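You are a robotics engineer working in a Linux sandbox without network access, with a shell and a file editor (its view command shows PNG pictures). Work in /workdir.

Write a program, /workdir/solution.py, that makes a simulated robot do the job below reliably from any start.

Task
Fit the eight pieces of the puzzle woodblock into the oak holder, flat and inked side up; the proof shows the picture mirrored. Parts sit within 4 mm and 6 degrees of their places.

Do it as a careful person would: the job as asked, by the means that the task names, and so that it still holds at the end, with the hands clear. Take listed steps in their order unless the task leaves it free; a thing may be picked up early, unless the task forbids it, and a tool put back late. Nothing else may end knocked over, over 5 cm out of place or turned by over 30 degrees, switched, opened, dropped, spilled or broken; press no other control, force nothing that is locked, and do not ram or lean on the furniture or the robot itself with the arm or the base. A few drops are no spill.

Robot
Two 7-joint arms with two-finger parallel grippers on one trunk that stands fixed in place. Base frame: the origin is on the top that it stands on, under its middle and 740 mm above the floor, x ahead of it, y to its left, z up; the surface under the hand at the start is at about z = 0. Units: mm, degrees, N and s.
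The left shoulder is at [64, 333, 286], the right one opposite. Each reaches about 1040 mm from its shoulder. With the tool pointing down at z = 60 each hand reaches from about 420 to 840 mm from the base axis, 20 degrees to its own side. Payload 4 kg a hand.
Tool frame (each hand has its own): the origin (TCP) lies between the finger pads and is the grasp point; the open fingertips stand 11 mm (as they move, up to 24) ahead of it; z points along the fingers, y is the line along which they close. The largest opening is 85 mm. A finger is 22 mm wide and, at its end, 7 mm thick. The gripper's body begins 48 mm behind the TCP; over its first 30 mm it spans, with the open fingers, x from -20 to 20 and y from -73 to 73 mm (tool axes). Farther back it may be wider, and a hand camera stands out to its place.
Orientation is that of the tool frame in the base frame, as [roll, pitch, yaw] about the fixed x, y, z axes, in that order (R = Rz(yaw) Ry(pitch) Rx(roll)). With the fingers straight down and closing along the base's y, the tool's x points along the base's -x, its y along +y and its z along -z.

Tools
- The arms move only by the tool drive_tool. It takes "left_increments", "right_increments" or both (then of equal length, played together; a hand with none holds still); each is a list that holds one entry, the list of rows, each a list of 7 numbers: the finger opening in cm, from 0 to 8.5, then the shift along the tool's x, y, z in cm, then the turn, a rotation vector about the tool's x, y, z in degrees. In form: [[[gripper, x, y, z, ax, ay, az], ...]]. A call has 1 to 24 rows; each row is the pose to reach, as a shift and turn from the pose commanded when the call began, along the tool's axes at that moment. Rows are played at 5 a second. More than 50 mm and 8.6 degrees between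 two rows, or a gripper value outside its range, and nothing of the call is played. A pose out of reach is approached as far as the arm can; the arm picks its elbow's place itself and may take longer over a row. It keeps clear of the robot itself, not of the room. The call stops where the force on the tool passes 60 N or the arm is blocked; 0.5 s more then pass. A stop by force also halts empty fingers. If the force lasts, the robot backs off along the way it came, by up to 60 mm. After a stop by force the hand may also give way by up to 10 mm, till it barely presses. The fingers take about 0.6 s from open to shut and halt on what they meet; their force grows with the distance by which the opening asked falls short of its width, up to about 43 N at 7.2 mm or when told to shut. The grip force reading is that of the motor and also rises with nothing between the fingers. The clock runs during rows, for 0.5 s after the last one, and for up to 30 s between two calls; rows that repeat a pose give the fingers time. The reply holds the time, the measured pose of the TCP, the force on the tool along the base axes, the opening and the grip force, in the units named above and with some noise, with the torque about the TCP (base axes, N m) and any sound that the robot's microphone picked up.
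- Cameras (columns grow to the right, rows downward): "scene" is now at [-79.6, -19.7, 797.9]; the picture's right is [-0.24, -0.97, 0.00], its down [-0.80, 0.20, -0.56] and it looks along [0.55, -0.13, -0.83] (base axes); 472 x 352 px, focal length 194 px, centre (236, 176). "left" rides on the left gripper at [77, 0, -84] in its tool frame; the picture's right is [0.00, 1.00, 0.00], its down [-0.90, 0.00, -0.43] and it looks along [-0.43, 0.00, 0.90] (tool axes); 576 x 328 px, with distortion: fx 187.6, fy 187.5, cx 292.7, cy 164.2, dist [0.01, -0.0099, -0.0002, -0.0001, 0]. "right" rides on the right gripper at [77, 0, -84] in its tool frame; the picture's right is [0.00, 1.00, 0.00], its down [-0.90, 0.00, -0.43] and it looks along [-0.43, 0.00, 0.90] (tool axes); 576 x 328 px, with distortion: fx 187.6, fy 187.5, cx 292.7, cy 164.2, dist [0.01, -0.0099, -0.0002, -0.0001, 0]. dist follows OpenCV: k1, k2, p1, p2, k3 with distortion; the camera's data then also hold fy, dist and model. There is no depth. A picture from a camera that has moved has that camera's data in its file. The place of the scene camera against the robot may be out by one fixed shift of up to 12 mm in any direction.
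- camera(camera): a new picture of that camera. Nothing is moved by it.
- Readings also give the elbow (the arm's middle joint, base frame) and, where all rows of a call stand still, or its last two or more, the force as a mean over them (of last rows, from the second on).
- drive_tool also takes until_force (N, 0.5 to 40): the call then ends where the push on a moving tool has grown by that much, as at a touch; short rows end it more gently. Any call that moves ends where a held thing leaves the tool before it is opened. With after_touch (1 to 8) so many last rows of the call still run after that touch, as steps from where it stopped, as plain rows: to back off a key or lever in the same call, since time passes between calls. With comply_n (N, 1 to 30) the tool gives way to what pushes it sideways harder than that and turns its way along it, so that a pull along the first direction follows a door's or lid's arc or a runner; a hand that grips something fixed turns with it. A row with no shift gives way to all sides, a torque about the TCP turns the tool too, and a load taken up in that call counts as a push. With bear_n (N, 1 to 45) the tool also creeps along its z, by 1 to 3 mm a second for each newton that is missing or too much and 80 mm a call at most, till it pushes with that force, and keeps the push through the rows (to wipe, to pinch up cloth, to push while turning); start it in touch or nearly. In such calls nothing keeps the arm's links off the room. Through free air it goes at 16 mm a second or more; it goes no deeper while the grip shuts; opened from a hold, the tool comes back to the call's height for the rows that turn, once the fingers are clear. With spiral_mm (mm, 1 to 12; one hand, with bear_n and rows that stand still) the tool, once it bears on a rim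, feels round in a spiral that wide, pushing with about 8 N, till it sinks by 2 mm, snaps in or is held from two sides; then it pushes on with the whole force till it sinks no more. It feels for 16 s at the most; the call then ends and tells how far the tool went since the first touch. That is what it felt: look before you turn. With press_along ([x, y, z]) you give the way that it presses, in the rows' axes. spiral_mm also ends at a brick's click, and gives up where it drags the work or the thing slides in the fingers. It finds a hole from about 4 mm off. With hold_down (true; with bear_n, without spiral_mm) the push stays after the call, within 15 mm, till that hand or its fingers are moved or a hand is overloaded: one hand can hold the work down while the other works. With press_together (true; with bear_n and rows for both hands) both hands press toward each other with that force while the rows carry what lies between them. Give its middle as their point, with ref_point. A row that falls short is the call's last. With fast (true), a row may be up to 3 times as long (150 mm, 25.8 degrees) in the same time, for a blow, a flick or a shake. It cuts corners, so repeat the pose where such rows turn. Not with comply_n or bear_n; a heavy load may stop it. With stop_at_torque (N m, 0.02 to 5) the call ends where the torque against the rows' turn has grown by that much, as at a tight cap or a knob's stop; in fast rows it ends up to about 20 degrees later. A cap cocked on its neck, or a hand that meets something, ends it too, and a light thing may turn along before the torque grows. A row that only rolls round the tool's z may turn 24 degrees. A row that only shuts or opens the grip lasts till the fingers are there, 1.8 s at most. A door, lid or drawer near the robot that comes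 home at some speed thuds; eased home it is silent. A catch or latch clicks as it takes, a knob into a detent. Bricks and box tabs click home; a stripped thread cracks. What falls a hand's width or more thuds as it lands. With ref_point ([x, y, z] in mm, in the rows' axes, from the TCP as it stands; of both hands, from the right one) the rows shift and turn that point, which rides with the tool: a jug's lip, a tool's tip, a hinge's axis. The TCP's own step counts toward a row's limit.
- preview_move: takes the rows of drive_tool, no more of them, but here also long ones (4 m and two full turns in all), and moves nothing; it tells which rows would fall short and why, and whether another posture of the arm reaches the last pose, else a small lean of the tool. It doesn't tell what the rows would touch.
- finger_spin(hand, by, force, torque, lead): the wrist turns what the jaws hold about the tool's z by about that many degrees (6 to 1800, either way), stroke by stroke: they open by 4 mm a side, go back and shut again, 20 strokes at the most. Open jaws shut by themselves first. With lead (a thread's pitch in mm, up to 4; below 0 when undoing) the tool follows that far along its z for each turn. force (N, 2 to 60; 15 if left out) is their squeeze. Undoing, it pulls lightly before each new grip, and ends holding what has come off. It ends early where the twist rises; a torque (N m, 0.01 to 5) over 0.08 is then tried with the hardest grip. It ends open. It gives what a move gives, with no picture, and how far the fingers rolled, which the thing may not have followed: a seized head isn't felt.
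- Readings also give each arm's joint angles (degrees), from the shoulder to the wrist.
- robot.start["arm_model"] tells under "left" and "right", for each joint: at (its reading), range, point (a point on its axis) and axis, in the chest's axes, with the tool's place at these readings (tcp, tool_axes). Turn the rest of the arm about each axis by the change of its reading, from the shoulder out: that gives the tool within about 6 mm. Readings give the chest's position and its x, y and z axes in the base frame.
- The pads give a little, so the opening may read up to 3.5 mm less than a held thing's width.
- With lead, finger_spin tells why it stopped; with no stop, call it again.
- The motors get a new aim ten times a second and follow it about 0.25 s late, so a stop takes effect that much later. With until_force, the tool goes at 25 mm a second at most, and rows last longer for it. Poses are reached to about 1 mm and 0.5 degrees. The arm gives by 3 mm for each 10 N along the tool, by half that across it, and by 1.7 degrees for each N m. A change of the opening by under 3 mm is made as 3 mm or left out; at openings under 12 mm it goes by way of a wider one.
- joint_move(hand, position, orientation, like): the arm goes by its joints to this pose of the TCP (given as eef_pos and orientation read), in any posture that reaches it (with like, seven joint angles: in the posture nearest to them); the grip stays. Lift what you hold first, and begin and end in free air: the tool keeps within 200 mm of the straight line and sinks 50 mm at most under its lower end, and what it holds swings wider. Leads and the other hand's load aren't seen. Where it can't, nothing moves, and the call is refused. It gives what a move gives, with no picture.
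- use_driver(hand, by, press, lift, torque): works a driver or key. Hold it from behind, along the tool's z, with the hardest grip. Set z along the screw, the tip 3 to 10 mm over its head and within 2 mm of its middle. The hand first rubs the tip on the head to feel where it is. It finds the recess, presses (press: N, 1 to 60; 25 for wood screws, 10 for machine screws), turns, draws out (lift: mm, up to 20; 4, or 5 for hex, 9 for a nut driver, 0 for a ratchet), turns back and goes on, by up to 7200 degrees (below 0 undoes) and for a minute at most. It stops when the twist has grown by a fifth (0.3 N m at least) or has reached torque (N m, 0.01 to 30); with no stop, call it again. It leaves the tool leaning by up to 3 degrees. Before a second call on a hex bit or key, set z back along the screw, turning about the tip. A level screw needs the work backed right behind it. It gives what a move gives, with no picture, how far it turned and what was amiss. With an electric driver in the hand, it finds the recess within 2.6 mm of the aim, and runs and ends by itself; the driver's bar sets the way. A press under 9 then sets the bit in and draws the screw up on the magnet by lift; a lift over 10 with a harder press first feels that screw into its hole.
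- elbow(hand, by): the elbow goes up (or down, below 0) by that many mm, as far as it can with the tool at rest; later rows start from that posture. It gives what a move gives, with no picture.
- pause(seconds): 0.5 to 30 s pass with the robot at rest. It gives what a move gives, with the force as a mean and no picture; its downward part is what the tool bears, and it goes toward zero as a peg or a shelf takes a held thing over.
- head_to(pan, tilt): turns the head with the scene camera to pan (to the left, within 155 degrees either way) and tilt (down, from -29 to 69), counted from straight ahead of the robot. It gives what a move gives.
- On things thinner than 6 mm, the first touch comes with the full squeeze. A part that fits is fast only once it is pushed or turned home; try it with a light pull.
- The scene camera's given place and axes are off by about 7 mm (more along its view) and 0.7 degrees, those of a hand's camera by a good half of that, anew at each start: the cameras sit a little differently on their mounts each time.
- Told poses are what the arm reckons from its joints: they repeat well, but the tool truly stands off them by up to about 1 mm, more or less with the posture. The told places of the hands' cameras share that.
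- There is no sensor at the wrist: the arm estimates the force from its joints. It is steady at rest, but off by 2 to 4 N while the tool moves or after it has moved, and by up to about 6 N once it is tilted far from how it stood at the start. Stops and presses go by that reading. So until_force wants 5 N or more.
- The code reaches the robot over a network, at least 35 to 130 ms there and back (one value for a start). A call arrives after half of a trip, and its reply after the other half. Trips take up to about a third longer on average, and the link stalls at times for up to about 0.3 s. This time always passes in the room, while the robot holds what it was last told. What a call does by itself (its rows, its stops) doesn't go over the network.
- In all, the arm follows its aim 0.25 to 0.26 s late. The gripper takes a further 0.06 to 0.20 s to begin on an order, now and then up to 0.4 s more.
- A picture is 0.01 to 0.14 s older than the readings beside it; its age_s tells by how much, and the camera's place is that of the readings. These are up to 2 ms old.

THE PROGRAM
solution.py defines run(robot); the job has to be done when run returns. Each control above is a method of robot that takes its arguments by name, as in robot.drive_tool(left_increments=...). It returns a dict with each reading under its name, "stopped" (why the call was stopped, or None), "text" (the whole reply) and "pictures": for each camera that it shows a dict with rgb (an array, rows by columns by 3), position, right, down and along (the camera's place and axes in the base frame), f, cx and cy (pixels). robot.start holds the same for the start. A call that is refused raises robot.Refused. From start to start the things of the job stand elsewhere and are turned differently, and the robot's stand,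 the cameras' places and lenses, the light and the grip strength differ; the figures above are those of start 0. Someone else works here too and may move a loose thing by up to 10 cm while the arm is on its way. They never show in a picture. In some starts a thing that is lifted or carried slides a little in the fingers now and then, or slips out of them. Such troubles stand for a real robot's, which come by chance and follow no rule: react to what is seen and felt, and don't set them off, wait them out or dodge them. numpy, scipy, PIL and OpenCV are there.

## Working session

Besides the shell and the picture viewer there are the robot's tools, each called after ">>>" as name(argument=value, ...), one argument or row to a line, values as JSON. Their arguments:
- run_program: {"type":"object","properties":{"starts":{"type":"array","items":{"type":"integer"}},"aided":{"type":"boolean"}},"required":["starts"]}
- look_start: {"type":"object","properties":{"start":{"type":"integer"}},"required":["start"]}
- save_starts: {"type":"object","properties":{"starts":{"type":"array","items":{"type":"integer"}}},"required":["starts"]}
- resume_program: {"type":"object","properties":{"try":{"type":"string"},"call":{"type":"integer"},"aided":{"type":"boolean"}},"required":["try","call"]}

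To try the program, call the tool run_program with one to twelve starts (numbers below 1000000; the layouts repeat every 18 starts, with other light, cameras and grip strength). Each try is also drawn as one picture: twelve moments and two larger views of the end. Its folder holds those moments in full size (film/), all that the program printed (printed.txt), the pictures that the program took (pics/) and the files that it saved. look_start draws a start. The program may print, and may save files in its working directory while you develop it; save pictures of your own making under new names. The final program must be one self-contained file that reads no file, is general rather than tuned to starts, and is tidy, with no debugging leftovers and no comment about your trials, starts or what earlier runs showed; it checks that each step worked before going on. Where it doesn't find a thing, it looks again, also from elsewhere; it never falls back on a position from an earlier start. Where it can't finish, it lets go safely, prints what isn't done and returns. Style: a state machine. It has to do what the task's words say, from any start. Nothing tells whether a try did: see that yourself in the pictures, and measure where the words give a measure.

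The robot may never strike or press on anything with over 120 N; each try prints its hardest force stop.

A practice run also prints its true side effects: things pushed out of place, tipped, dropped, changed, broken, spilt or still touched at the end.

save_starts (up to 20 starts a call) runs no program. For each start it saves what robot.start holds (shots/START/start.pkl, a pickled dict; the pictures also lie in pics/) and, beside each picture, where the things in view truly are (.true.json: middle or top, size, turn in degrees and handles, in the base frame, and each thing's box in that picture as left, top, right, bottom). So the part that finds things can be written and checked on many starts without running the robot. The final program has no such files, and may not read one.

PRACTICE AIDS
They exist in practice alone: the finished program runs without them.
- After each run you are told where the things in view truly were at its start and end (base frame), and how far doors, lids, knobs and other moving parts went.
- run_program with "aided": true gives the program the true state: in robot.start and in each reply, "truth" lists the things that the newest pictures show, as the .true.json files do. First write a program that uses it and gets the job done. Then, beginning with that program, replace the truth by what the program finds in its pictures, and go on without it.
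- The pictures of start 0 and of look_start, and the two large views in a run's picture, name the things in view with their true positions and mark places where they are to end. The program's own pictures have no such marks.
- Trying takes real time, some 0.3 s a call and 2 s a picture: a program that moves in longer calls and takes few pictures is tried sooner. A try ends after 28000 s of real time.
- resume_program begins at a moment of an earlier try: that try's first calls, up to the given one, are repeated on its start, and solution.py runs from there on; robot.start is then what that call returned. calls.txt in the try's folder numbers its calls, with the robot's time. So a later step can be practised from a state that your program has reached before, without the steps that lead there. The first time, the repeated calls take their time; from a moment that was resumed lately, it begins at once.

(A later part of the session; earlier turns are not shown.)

View /workdir/v/scene0.png

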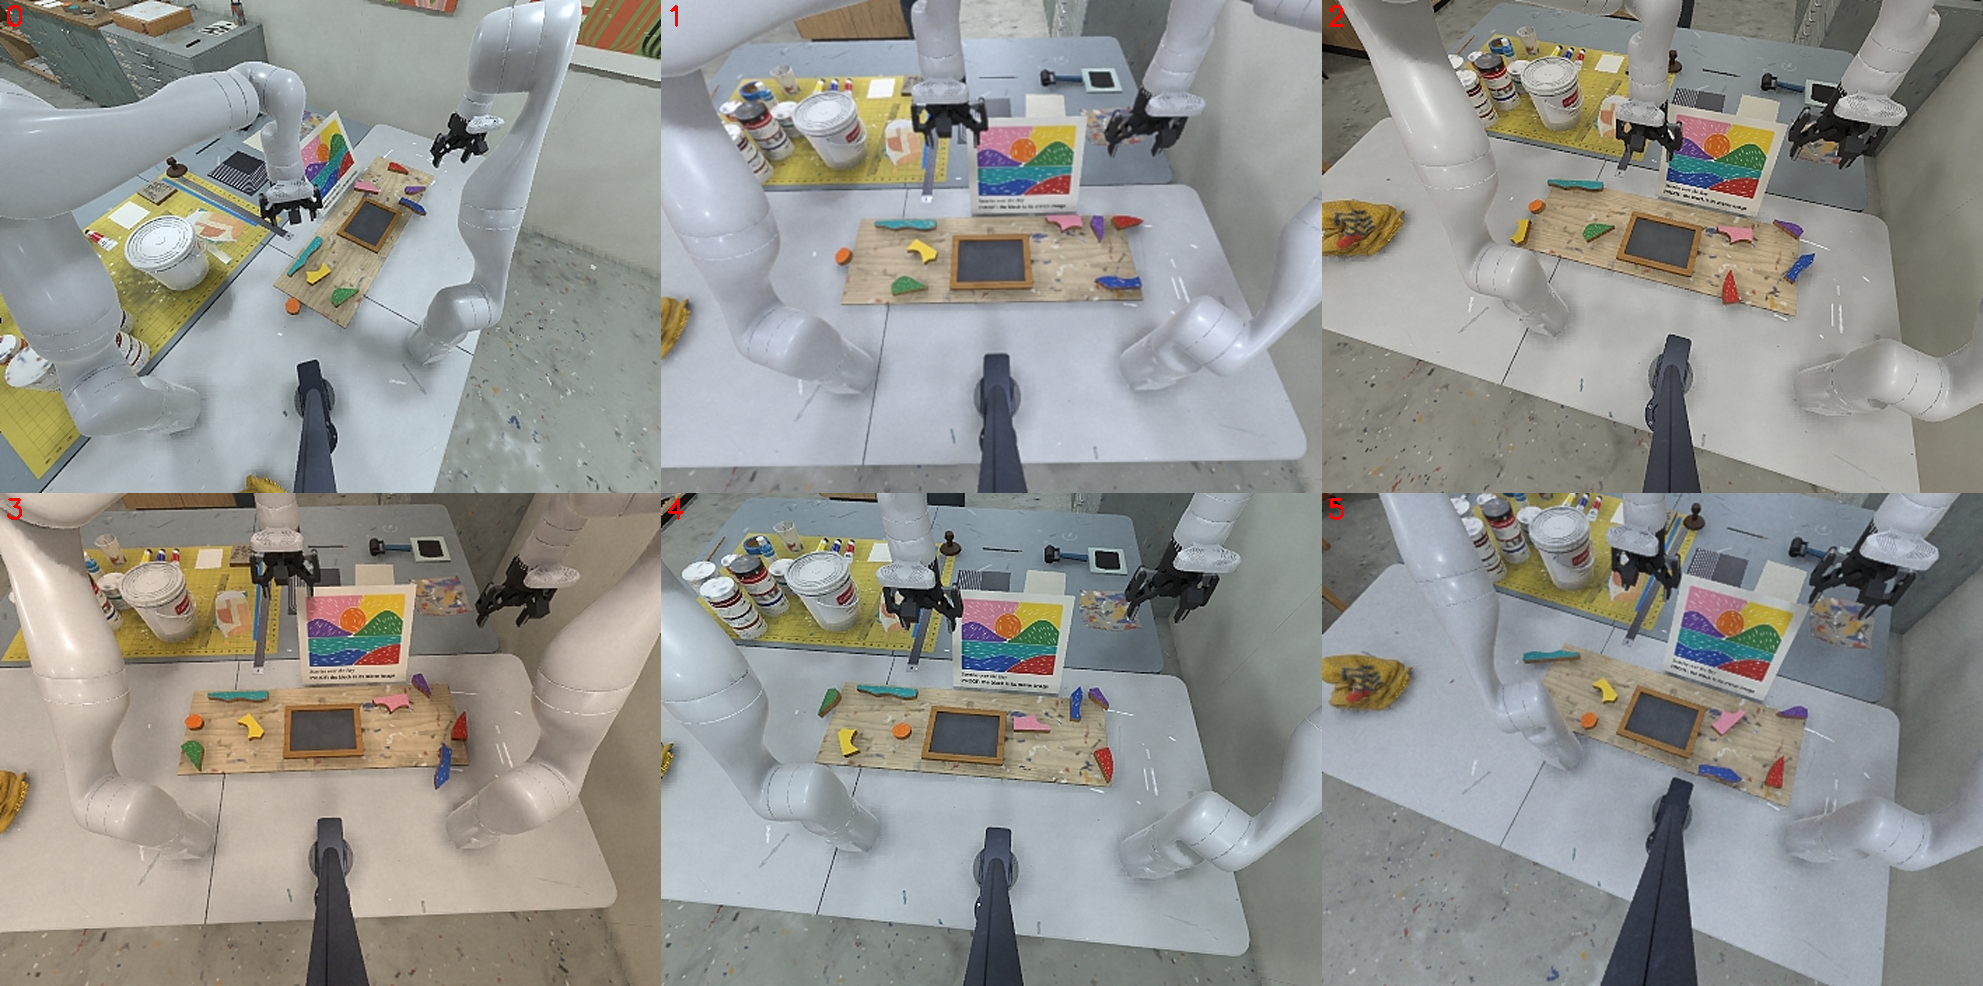

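View /workdir/v/scene1.png

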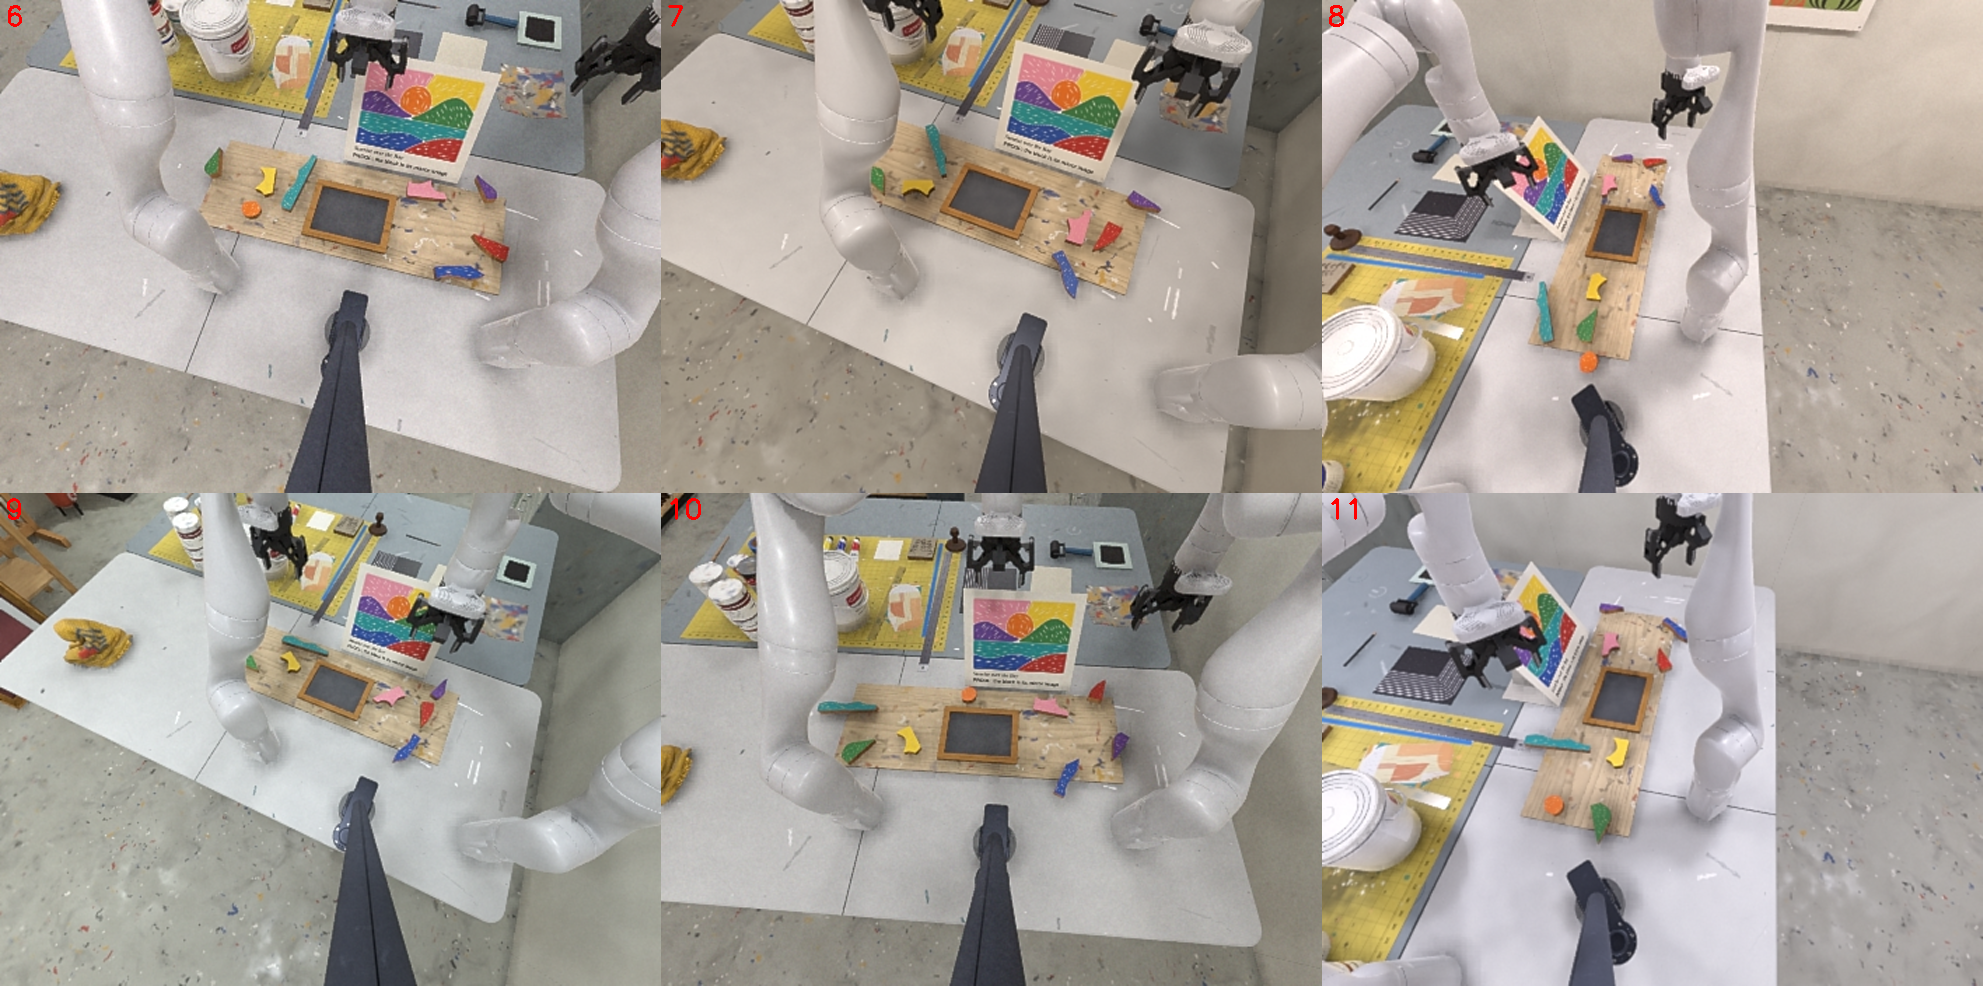

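View /workdir/v/scene2.png

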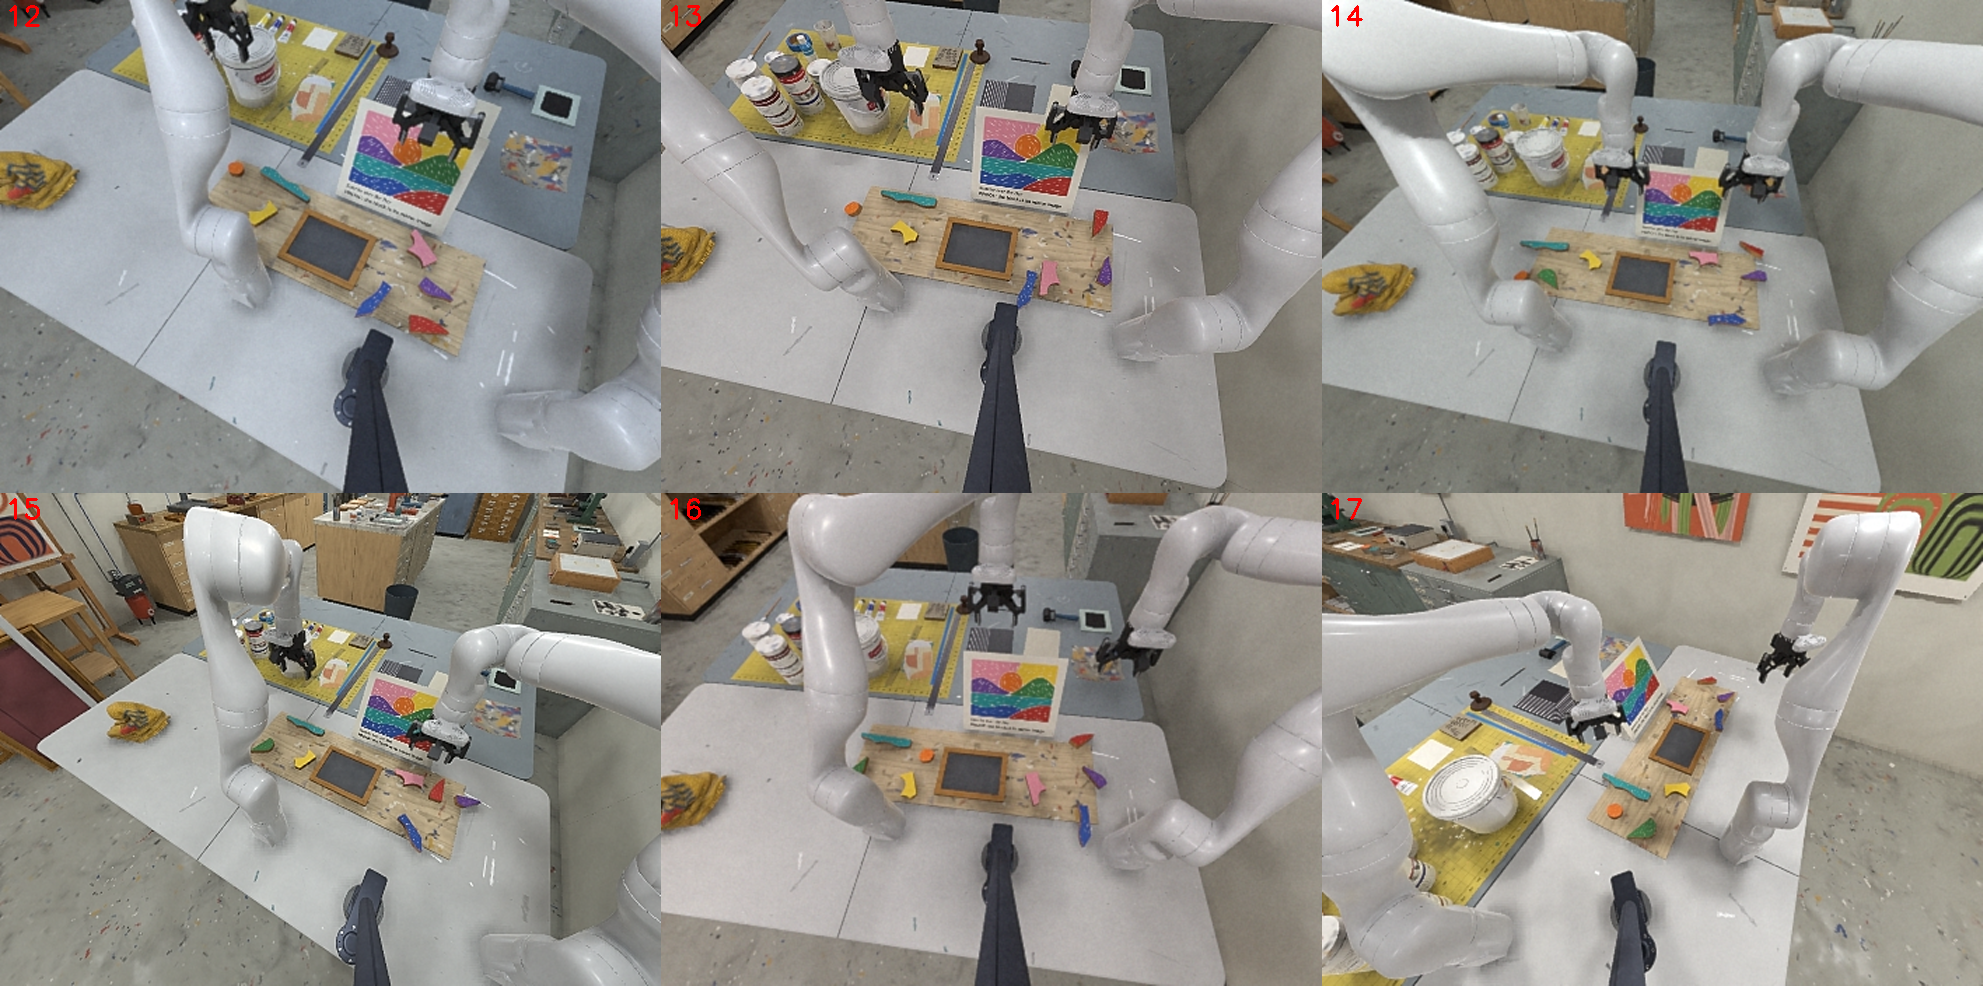

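```bash
cd /workdir; cat > lib0.py <<'E'
import pickle, time, math
import numpy as np
from scipy.spatial.transform import Rotation as Rot
def down(yaw, lean=0):
    return (Rot.from_euler('z',yaw,degrees=True)*Rot.from_euler('xyz',[180,0,180],degrees=True)*Rot.from_euler('y',lean,degrees=True)).as_matrix()
class B:
    def __init__(s,robot):
        s.r=robot; s.last=robot.start; s.grip={'left':85,'right':85}; s.shots=[]
    def pose(s,h):
        return np.array(s.last[h+'_eef_pos'],float), Rot.from_euler('xyz',s.last[h+'_orientation'],degrees=True).as_matrix()
    def move(s,h,p,R,grip=None,step=40,astep=8,**kw):
        if grip is not None: s.grip[h]=grip
        for _ in range(4):
            p0,R0=s.pose(h)
            d=R0.T@(np.array(p,float)-p0); rv=Rot.from_matrix(R0.T@R).as_rotvec(degrees=True)
            n=max(1,math.ceil(max(np.linalg.norm(d)/step,np.linalg.norm(rv)/astep)))
            rows=[[s.grip[h]/10,*(d*k/n/10),*(rv*k/n)] for k in range(1,min(n,24)+1)]
            rows=[[float(v) for v in r] for r in rows]
            t=time.time()
            s.last=s.r.drive_tool(**{h+'_increments':[rows]},**kw)
            p1,R1=s.pose(h)
            print('move',h,np.round(p,1),'err',np.round(p1-p,1),np.round(Rot.from_matrix(R1@R.T).as_rotvec(degrees=True),2),s.last['stopped'],'t',s.last['t'],'q',s.last[h+'_joint angles'],list(s.last.get('pictures',{}) or []),round(time.time()-t,2))
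            if n<=24 or s.last['stopped']: break
    def shot(s,h,tag):
        r=s.r.camera(camera=h)
        pic=dict(r['pictures'][h])
        s.shots.append(dict(tag=tag,hand=h,pic=pic,read={k:v for k,v in s.last.items() if k!='pictures'},truth=r.get('truth')))
        return r
    def save(s):
        pickle.dump(s.shots,open('shots.pkl','wb'))
E
cat lib0.py > solution.py; cat >> solution.py <<'E'
def run(robot):
    b=B(robot)
    T={t['name'].split()[0] if 'piece' in t['name'] else t['name']:t for t in robot.start['truth']}
    print(robot.start['truth'])
    print([a for a in dir(robot) if not a.startswith('_')])
    b.move('right',[400,-350,280],down(0))
    print(b.last['text']); print(b.last.keys())
    H=np.array(T['oak block holder']['centre'])
    b.move('left',[H[0]+30,H[1],200],down(0)); r=b.shot('left','holder'); print(r['text'], r.keys())
    b.move('left',[H[0]+77,H[1],90],down(0,-25)); b.shot('left','holder')
    b.move('left',[H[0]+77,H[1],70],down(0,0)); b.shot('left','holder')
    b.move('left',[H[0]+100,-90,150],down(0,25)); b.shot('left','proof')
    b.move('left',[H[0]+100,-90,150],down(0,-25)); b.shot('left','proof')
    b.save()
E
```

```text
(no output)
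```

>>> run_program(
  starts=[3],
  aided=true,
)

```text
start 3: the program ran to its end; ended at 10 s after 11 calls; force stops 0; side effects: none; picture: runs/003_start3/film.png
truly, at the start (base frame, mm): orange woodblock piece middle [377.0, 373.0, 18.0], turned -104.0 degrees; yellow woodblock piece middle [350.0, 212.0, 18.0], turned -143.0 degrees; pink woodblock piece middle [416.0, -191.0, 18.0], turned -82.0 degrees; green woodblock piece middle [278.0, 350.0, 18.0], turned -140.0 degrees; purple woodblock piece middle [479.0, -289.0, 18.0], turned 11.0 degrees; teal woodblock piece middle [459.0, 259.0, 18.0], turned -90.0 degrees; blue woodblock piece middle [213.0, -302.0, 16.0], turned -15.0 degrees; red woodblock piece middle [340.0, -372.0, 18.0], turned -10.0 degrees; woodblock proof middle [600.0, -90.0, 120.0], turned -90.0 degrees; woodblock work board middle [360.0, 10.0, 5.0], turned -90.0 degrees; oak block holder middle [340.0, 10.0, 16.0], turned -90.0 degrees
truly, at the end (base frame, mm): orange woodblock piece middle [377.0, 373.0, 18.0], turned -104.0 degrees; yellow woodblock piece middle [350.0, 212.0, 18.0], turned -143.0 degrees; pink woodblock piece middle [416.0, -191.0, 18.0], turned -82.0 degrees; green woodblock piece middle [278.0, 350.0, 18.0], turned -140.0 degrees; purple woodblock piece middle [479.0, -289.0, 18.0], turned 11.0 degrees; teal woodblock piece middle [459.0, 259.0, 18.0], turned -90.0 degrees; blue woodblock piece middle [213.0, -302.0, 16.0], turned -15.0 degrees; red woodblock piece middle [340.0, -372.0, 18.0], turned -10.0 degrees; woodblock proof middle [600.0, -90.0, 120.0], turned -90.0 degrees; woodblock work board middle [360.0, 10.0, 5.0], turned -90.0 degrees; oak block holder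 middle [340.0, 10.0, 16.0], turned -90.0 degrees
0, 120.0], 'size': [320.0, 178.0, 239.0], 'yaw': -90.0, 'tilt': 0, 'foot_top_z': [0.0, 239.0]}, {'name': 'woodblock work board', 'centre': [360.0, 10.0, 5.0], 'size': [780.0, 270.0, 9.0], 'yaw': -90.0, 'tilt': 0, 'foot_top_z': [0.0, 9.0]}, {'name': 'oak block holder', 'centre': [340.0, 10.0, 16.0], 'size': [216.0, 166.0, 14.0], 'yaw': -90.0, 'tilt': 0, 'foot_top_z': [9.0, 23.0]}]
['Refused', 'start']
move right [ 400 -350  280] err [-0.6  0.1 -0.3] [ 0.1 -0.2  0. ] None t 1.1 q [45.6, 8.0, 56.4, 106.5, -7.3, 69.0, -166.9] [] 0.68
t: 1.1
left_eef_pos: [538.1, 76.2, 302.7]
left_orientation: [179.9, -0.1, -179.9]
left_contact_force: [-0.1, 0.4, -1.4]
left_torque: [-0.05, -0.03, -0.04]
left_opening: 85.2
left_gripper_force: 0.0
left_joint angles: [14.9, 35.4, -26.5, 61.3, 15.0, 86.4, 142.0]
left_elbow: [295.0, 274.0, 629.9]
right_eef_pos: [399.4, -349.9, 279.7]
right_orientation: [179.9, 0.2, 180.0]
right_contact_force: [-0.5, 0.3, -1.1]
right_torque: [0.05, -0.03, 0.07]
right_opening: 85.2
right_gripper_force: 0.1
right_joint angles: [45.6, 8.0, 56.4, 106.5, -7.3, 69.0, -166.9]
right_elbow: [110.8, -290.0, 702.0]
right joints allow a turn about the tool's z of: [10.0, -350.0]
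chest position: [0.1, -0.0, 285.9]
chest axes: [[1.0, 0.0, 0.0], [0.0, 1.0, 0.0], [0.0, 0.0, 1.0]]
head pan, tilt: [-1.7, 62.9]
dict_keys(['stopped', 'text', 't', 'left_eef_pos', 'left_orientation', 'left_contact_force', 'left_torque', 'left_opening', 'left_gripper_force', 'left_joint angles', 'left_elbow', 'right_eef_pos', 'right_orientation', 'right_contact_force', 'right_torque', 'right_opening', 'right_gripper_force', 'right_joint angles', 'right_elbow', "right joints allow a turn about the tool's z of", 'chest position', 'chest axes', 'head pan, tilt', 'truth', 'pictures'])
move left [370.  10. 200.] err [-0.1 -0.1  0.4] [ 0.1 -0.1  0.1] None t 3.1 q [25.9, 27.7, -29.3, 95.1, 15.2, 61.2, 120.1] [] 1.06
taken dict_keys(['stopped', 'text', 'taken', 'truth', 'pictures'])
move left [417.  10.  90.] err [ 0.4 -0.3 -1.3] [-0.18 -0.    0.12] None t 4.6 q [59.3, 33.0, 6.6, 116.0, 47.0, 22.7, 83.2] [] 0.93
move left [417.  10.  70.] err [-0.4 -0.8  0.9] [-0.  -0.3 -0.2] None t 6.1 q [26.4, 42.2, -24.6, 97.5, 23.4, 45.3, 118.2] [] 0.79
move left [440. -90. 150.] err [ 0.   0.4 -0.3] [ 0.18  0.4  -0.29] None t 7.7 q [31.4, 60.6, -24.4, 45.0, 3.0, 94.9, 132.6] [] 0.86
move left [440. -90. 150.] err [0.9 0.1 1.3] [-0.54 -0.1   0.45] None t 9.8 q [56.3, 35.5, -4.2, 93.5, 35.9, 43.2, 95.1] [] 1.1
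```

```bash
cd /workdir; ls -R runs/003_start3 | head -60; cat runs/003_start3/calls.txt; python3 - <<'E'
import pickle,cv2,numpy as np
S=pickle.load(open('runs/003_start3/shots.pkl','rb'))
ims=[cv2.resize(s['pic']['rgb'][:,:,::-1],None,fx=1.6,fy=1.6,interpolation=cv2.INTER_CUBIC) for s in S]
cv2.imwrite('v/a.png',np.vstack([np.hstack(ims[:2]),np.hstack(ims[2:4])]))
print({k:v for k,v in S[0]['pic'].items() if k!='rgb'})
E
```

```text
runs/003_start3:
calls.txt
film
film.png
pics
printed.txt
shots.pkl
solution.py

runs/003_start3/film:
00_0s.png
01_0s.png
02_0s.png
03_6s.png
04_6s.png
05_6s.png
06_6s.png
07_6s.png
08_6s.png
09_10s.png
10_10s.png
11_10s.png

runs/003_start3/pics:
000_left.json
000_left.png
000_right.json
000_right.png
000_scene.json
000_scene.png
003_left.json
003_left.png
005_left.json
005_left.png
008_left.json
008_left.png
010_left.json
010_left.png
012_left.json
012_left.png
1 1.1 s drive_tool
2 3.1 s drive_tool
3 3.1 s camera
4 4.6 s drive_tool
5 4.7 s camera
6 6.1 s drive_tool
7 6.2 s camera
8 7.7 s drive_tool
9 7.8 s camera
10 9.8 s drive_tool
11 9.8 s camera
{'position': array([293.2,   9.7, 284.4]), 'right': array([-1.4e-03,  1.0e+00,  2.0e-04]), 'down': array([0.9021, 0.0012, 0.4314]), 'along': array([ 4.314e-01,  8.000e-04, -9.021e-01]), 'f': 187.6, 'cx': 292.7, 'cy': 164.2, 'fy': 187.5, 'dist': array([ 0.01  , -0.0099, -0.0002, -0.0001,  0.    ]), 'model': 'radial', 'age_s': 0.113}
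```

View /workdir/v/a.png

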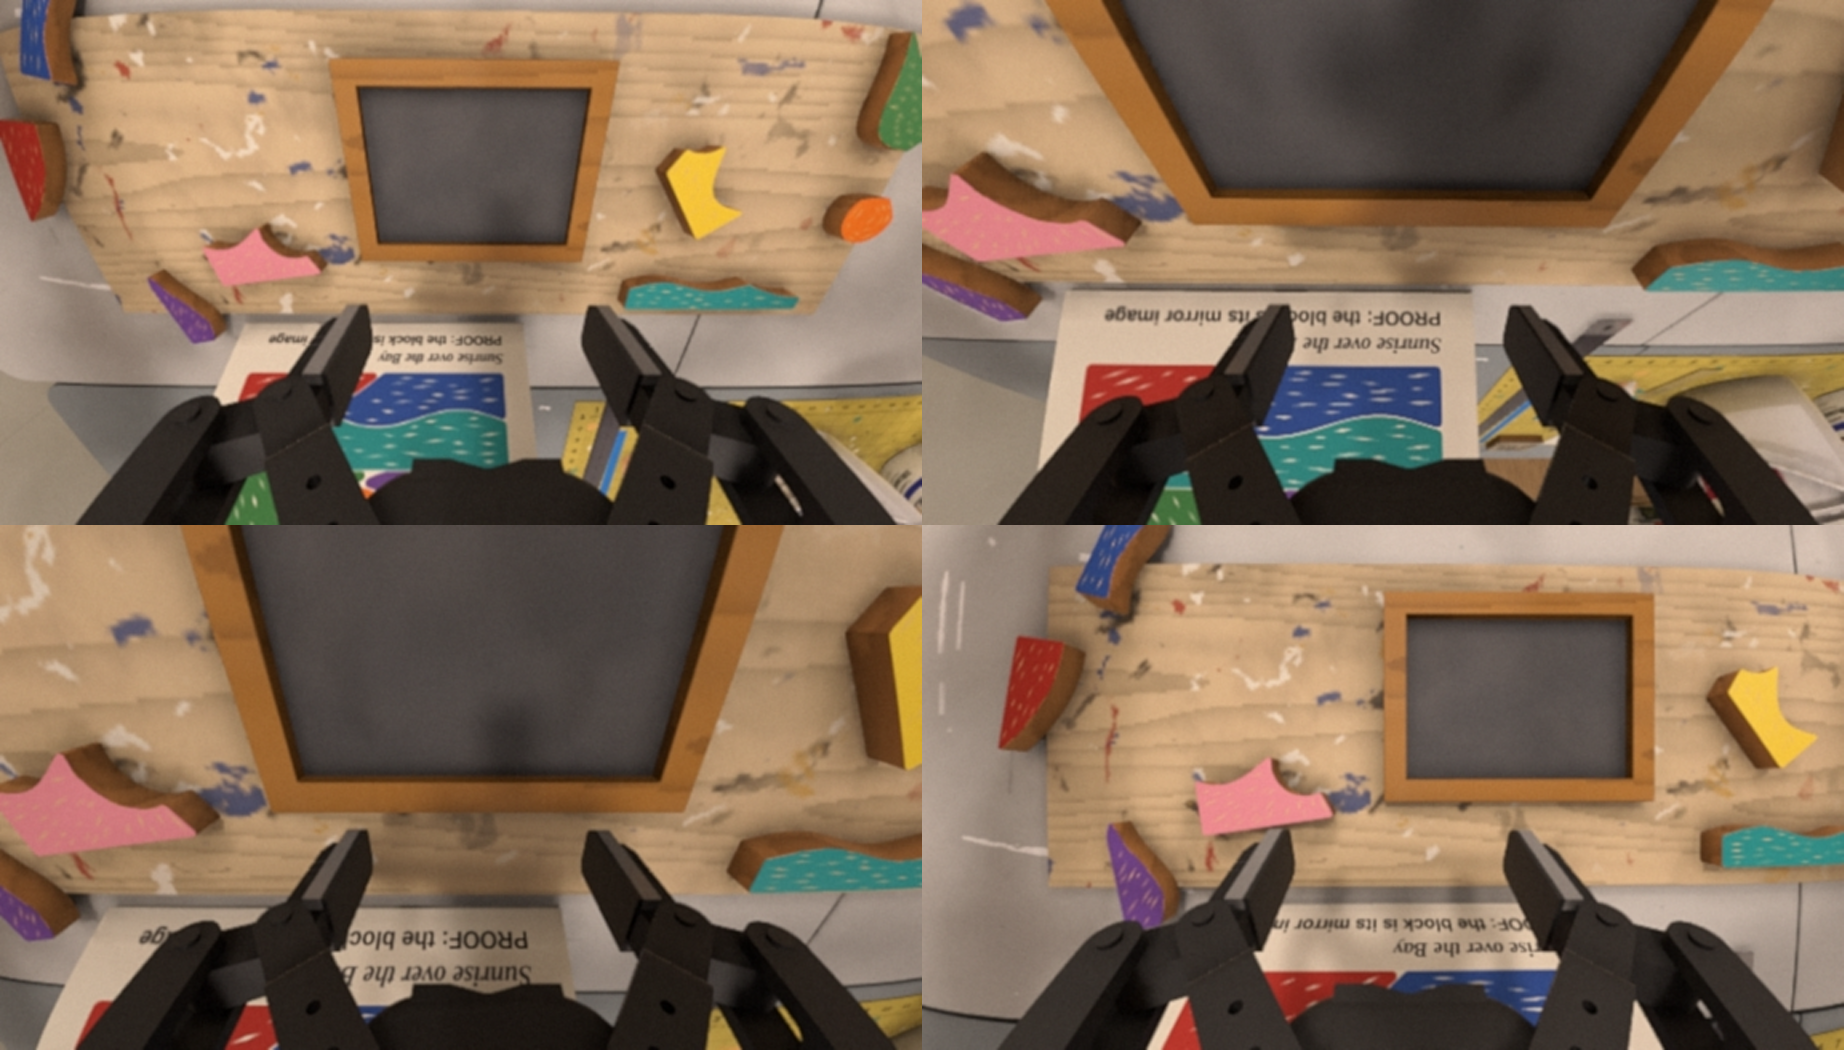

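View /workdir/runs/003_start3/film.png

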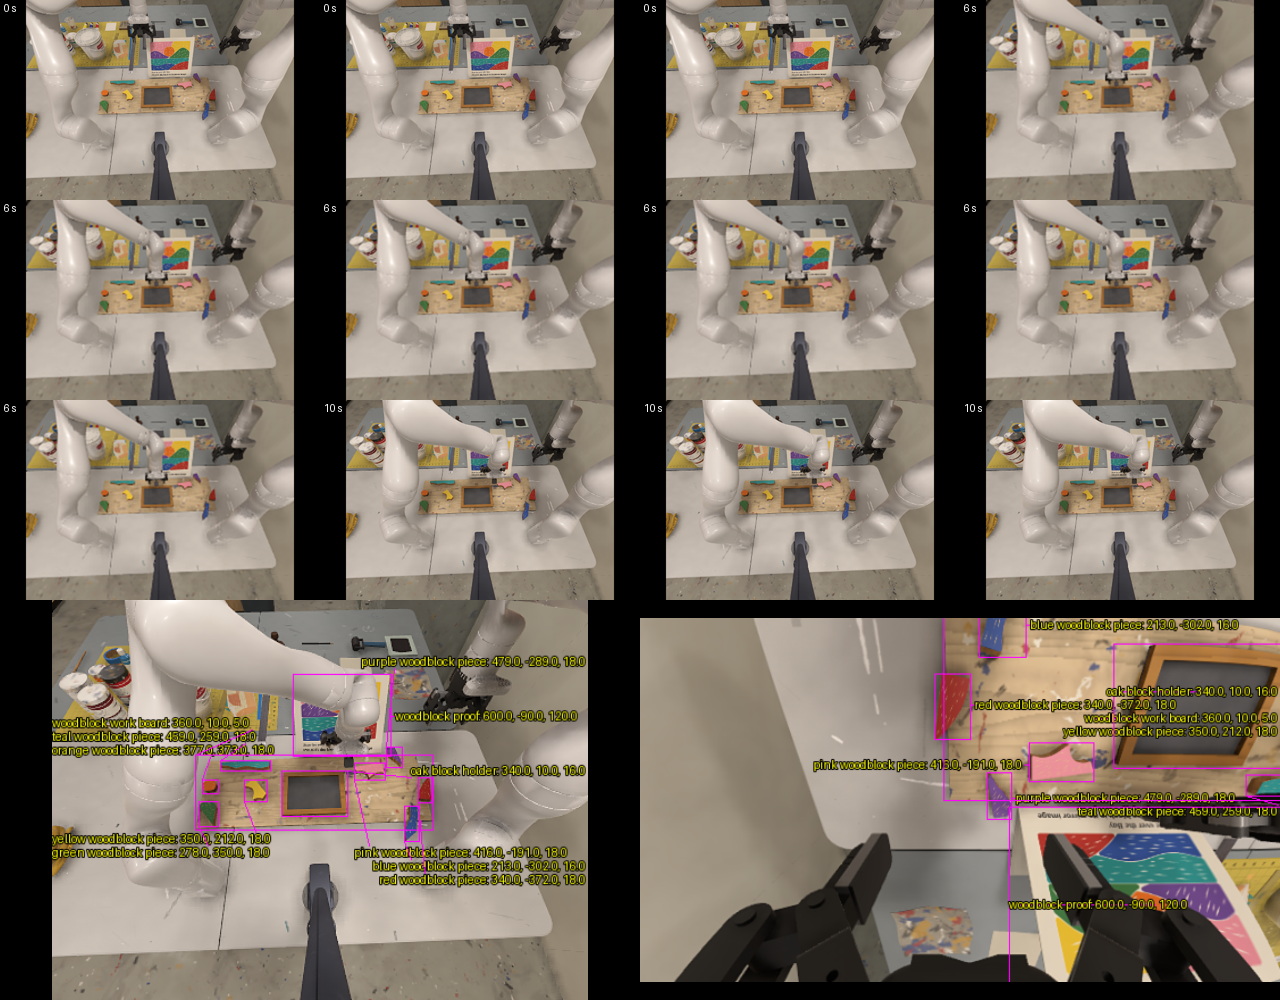

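```bash
cd /workdir; cat lib0.py > solution.py; cat >> solution.py <<'E'
def run(robot):
    b=B(robot)
    T={t['name'].split()[0] if 'piece' in t['name'] else t['name']:t for t in robot.start['truth']}
    yaw={'left':0,'right':0}
    def go(h,p,y,lean=0):
        while abs(y-yaw[h])>150:
            yaw[h]+=np.sign(y-yaw[h])*120
            b.move(h,b.pose(h)[0],down(yaw[h]))
        b.move(h,p,down(y,lean)); yaw[h]=y
    def view(h,c,y,z,ahead,tag):
        a=np.radians(y); u=np.array([np.cos(a),np.sin(a)])
        go(h,[*(np.array(c[:2])+u*ahead),z],y); b.shot(h,tag)
    r=robot.preview_move(left_increments=[[[8.5,0,0,10,0,0,0],[8.5,30,20,20,0,0,0],[8.5,40,25,25,0,0,0],[8.5,-40,25,25,0,0,0],[8.5,0,0,0,0,0,100],[8.5,0,0,0,0,0,-170],[8.5,0,0,0,0,0,-300]]])
    print(r)
    go('right',[400,-400,280],0)
    H=T['oak block holder']['centre']
    for h,names in (('left',['yellow','teal','orange','green']),('right',['pink','purple','red','blue'])):
        go(h,[H[0],H[1],280],0)
        for y,z,ah in ((0,200,30),(0,110,50),(90,110,50),(90,220,30),(180,120,50),(260,120,50)):
            view(h,H,y,z,ah,'holder')
        ys=[260,180,90,0]
        for n in names:
            c=T[n]['centre']
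            for y in ys:
                if n in('pink','purple') and y==180: y=150 if n=='pink' else 180
                view(h,c,y,58,45,n)
            view(h,c,ys[-1],140,40,n)
            ys=ys[::-1]
        go(h,[400,300 if h=='left' else -300,280],90)
        if h=='left':
            go(h,[400,-90,280],180)
            for p,l in (([330,-90,170],70),([380,-90,150],75),([400,-130,150],75),([400,-50,150],75)):
                go(h,p,180,l); b.shot(h,'proof')
            go(h,[400,-90,280],180)
            go(h,[400,300,280],90)
    b.save()
E
```

```text
(no output)
```

>>> run_program(
  starts=[3],
  aided=true,
)

```text
start 3: the program ran to its end; ended at 162 s after 123 calls; force stops 0; side effects: none; picture: runs/004_start3/film.png
truly, at the start (base frame, mm): orange woodblock piece middle [377.0, 373.0, 18.0], turned -104.0 degrees; yellow woodblock piece middle [350.0, 212.0, 18.0], turned -143.0 degrees; pink woodblock piece middle [416.0, -191.0, 18.0], turned -82.0 degrees; green woodblock piece middle [278.0, 350.0, 18.0], turned -140.0 degrees; purple woodblock piece middle [479.0, -289.0, 18.0], turned 11.0 degrees; teal woodblock piece middle [459.0, 259.0, 18.0], turned -90.0 degrees; blue woodblock piece middle [213.0, -302.0, 16.0], turned -15.0 degrees; red woodblock piece middle [340.0, -372.0, 18.0], turned -10.0 degrees; woodblock proof middle [600.0, -90.0, 120.0], turned -90.0 degrees; woodblock work board middle [360.0, 10.0, 5.0], turned -90.0 degrees; oak block holder middle [340.0, 10.0, 16.0], turned -90.0 degrees
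truly, at the end (base frame, mm): orange woodblock piece middle [377.0, 373.0, 18.0], turned -104.0 degrees; yellow woodblock piece middle [350.0, 212.0, 18.0], turned -143.0 degrees; pink woodblock piece middle [416.0, -191.0, 18.0], turned -82.0 degrees; green woodblock piece middle [278.0, 350.0, 18.0], turned -140.0 degrees; purple woodblock piece middle [479.0, -289.0, 18.0], turned 11.0 degrees; teal woodblock piece middle [459.0, 259.0, 18.0], turned -90.0 degrees; blue woodblock piece middle [213.0, -302.0, 16.0], turned -15.0 degrees; red woodblock piece middle [340.0, -372.0, 18.0], turned -10.0 degrees; woodblock proof middle [600.0, -90.0, 120.0], turned -90.0 degrees; oak block holder middle [340.0, 10.0, 16.0], turned -90.0 degrees; woodblock work board middle [360.0, 10.0, 5.0], turned -90.0 degrees; paint pail lid middle [778.0, 507.0, 171.0], turned 12.0 degrees
truly, parts that move: titanium white pail handle turns from -126 (shut) to 126 (open) degrees: 126 at the start, 126 to 126 on the way, 126 at the end
3] [-0.  -0.1 -0.1] None t 120.1 q [67.3, 62.8, 95.7, 107.9, -62.5, 86.7, -138.9] [] 1.02
move right [ 524. -289.   58.] err [-0.2  0.   0.9] [-0.   0.  -0.1] None t 122.3 q [47.8, 69.9, 84.9, 103.1, -71.4, 80.8, -127.2] [] 1.08
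move right [ 479. -244.   58.] err [-0.6 -0.8 -0.4] [-0.1 -0.   0. ] None t 126.1 q [54.8, 59.7, 75.4, 110.8, -64.7, 67.5, -43.2] [] 1.85
move right [ 434. -289.   58.] err [ 0.2 -0.3 -0.4] [0.1 0.3 0.1] None t 129.2 q [46.1, 45.5, 60.6, 120.1, -55.1, 49.4, 48.5] [] 1.61
move right [ 471.2 -333.3   58. ] err [ 0.3 -0.2  0.3] [-0.02 -0.1   0.1 ] None t 132.0 q [26.6, 39.6, 40.0, 113.3, -38.7, 41.0, 117.5] [] 1.52
move right [ 472.1 -328.4  140. ] err [-0.5  0.6  0.5] [ 0.08 -0.12 -0.  ] None t 133.4 q [34.0, 31.6, 49.1, 108.9, -29.9, 52.9, 109.5] [] 0.67
move right [ 332.2 -416.3   58. ] err [ 1.2 -0.4 -0.5] [-0.02 -0.1  -0.  ] None t 135.8 q [9.7, 29.1, 36.7, 136.1, -41.9, 25.8, 142.2] [] 1.25
move right [ 295. -372.   58.] err [-1.2  0.4  0.1] [ 0.1 -0.1 -0.1] None t 139.4 q [32.2, 32.6, 59.2, 145.0, -61.1, 32.0, 79.3] [] 1.72
move right [ 340. -327.   58.] err [ 0.  -0.5 -0.7] [-0.3  0.3 -0.1] None t 142.4 q [50.8, 48.2, 77.0, 137.5, -65.3, 52.6, -17.0] [] 1.52
move right [ 385. -372.   58.] err [-0.5  0.3  0.1] [-0.1 -0.   0. ] None t 145.5 q [43.5, 61.7, 86.9, 129.5, -69.1, 70.2, -98.4] [] 1.67
move right [ 380. -372.  140.] err [-0.2 -0.2  0.6] [ 0.1 -0.1  0.1] None t 146.7 q [48.8, 53.6, 98.8, 125.0, -55.2, 76.2, -105.2] [] 0.66
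move right [ 258. -302.   58.] err [ 32.1 -17.8  21.1] [-0.  -0.1  0. ] None t 148.2 q [58.8, 56.8, 99.2, 145.2, -63.0, 68.0, -96.2] [] 0.81
move right [ 213. -257.   58.] err [ 65.1 -51.5  18.6] [ -0.13   0.36 -73.8 ] None t 153.3 q [0.3, 18.0, -5.9, 144.9, 5.6, 17.6, -175.1] [] 2.66
move right [ 168. -302.   58.] err [106.9  -6.5  18.6] [  -1.21    0.32 -156.3 ] None t 154.3 q [-5.4, 18.5, -13.2, 144.7, 12.8, 18.5, -175.5] [] 0.62
move right [ 205.2 -346.3   58. ] err [68.7 37.  18.6] [  0.99   0.43 120.09] None t 155.2 q [-4.0, 18.3, -11.0, 145.0, 10.6, 18.1, -176.5] [] 0.54
move right [ 206.1 -341.4  140. ] err [ 65.1  30.4 -58.3] [  1.41   0.62 112.49] None t 156.3 q [-0.5, 16.7, -5.9, 144.9, 4.0, 19.8, -176.5] [] 0.61
move right [ 271.2 -311.    81.7] err [ 0.2 -0.2 -0.1] [-0.15  0.13  0.  ] None t 160.1 q [-32.8, 23.7, -48.1, 144.8, 44.1, 25.7, -93.9] [] 2.15
move right [ 400 -300  280] err [-0.6 -1.   0.5] [ 0.1 -0.2 -0.1] None t 162.1 q [-43.9, 13.1, -58.3, 103.6, 11.8, 69.7, -107.9] [] 1.07
```

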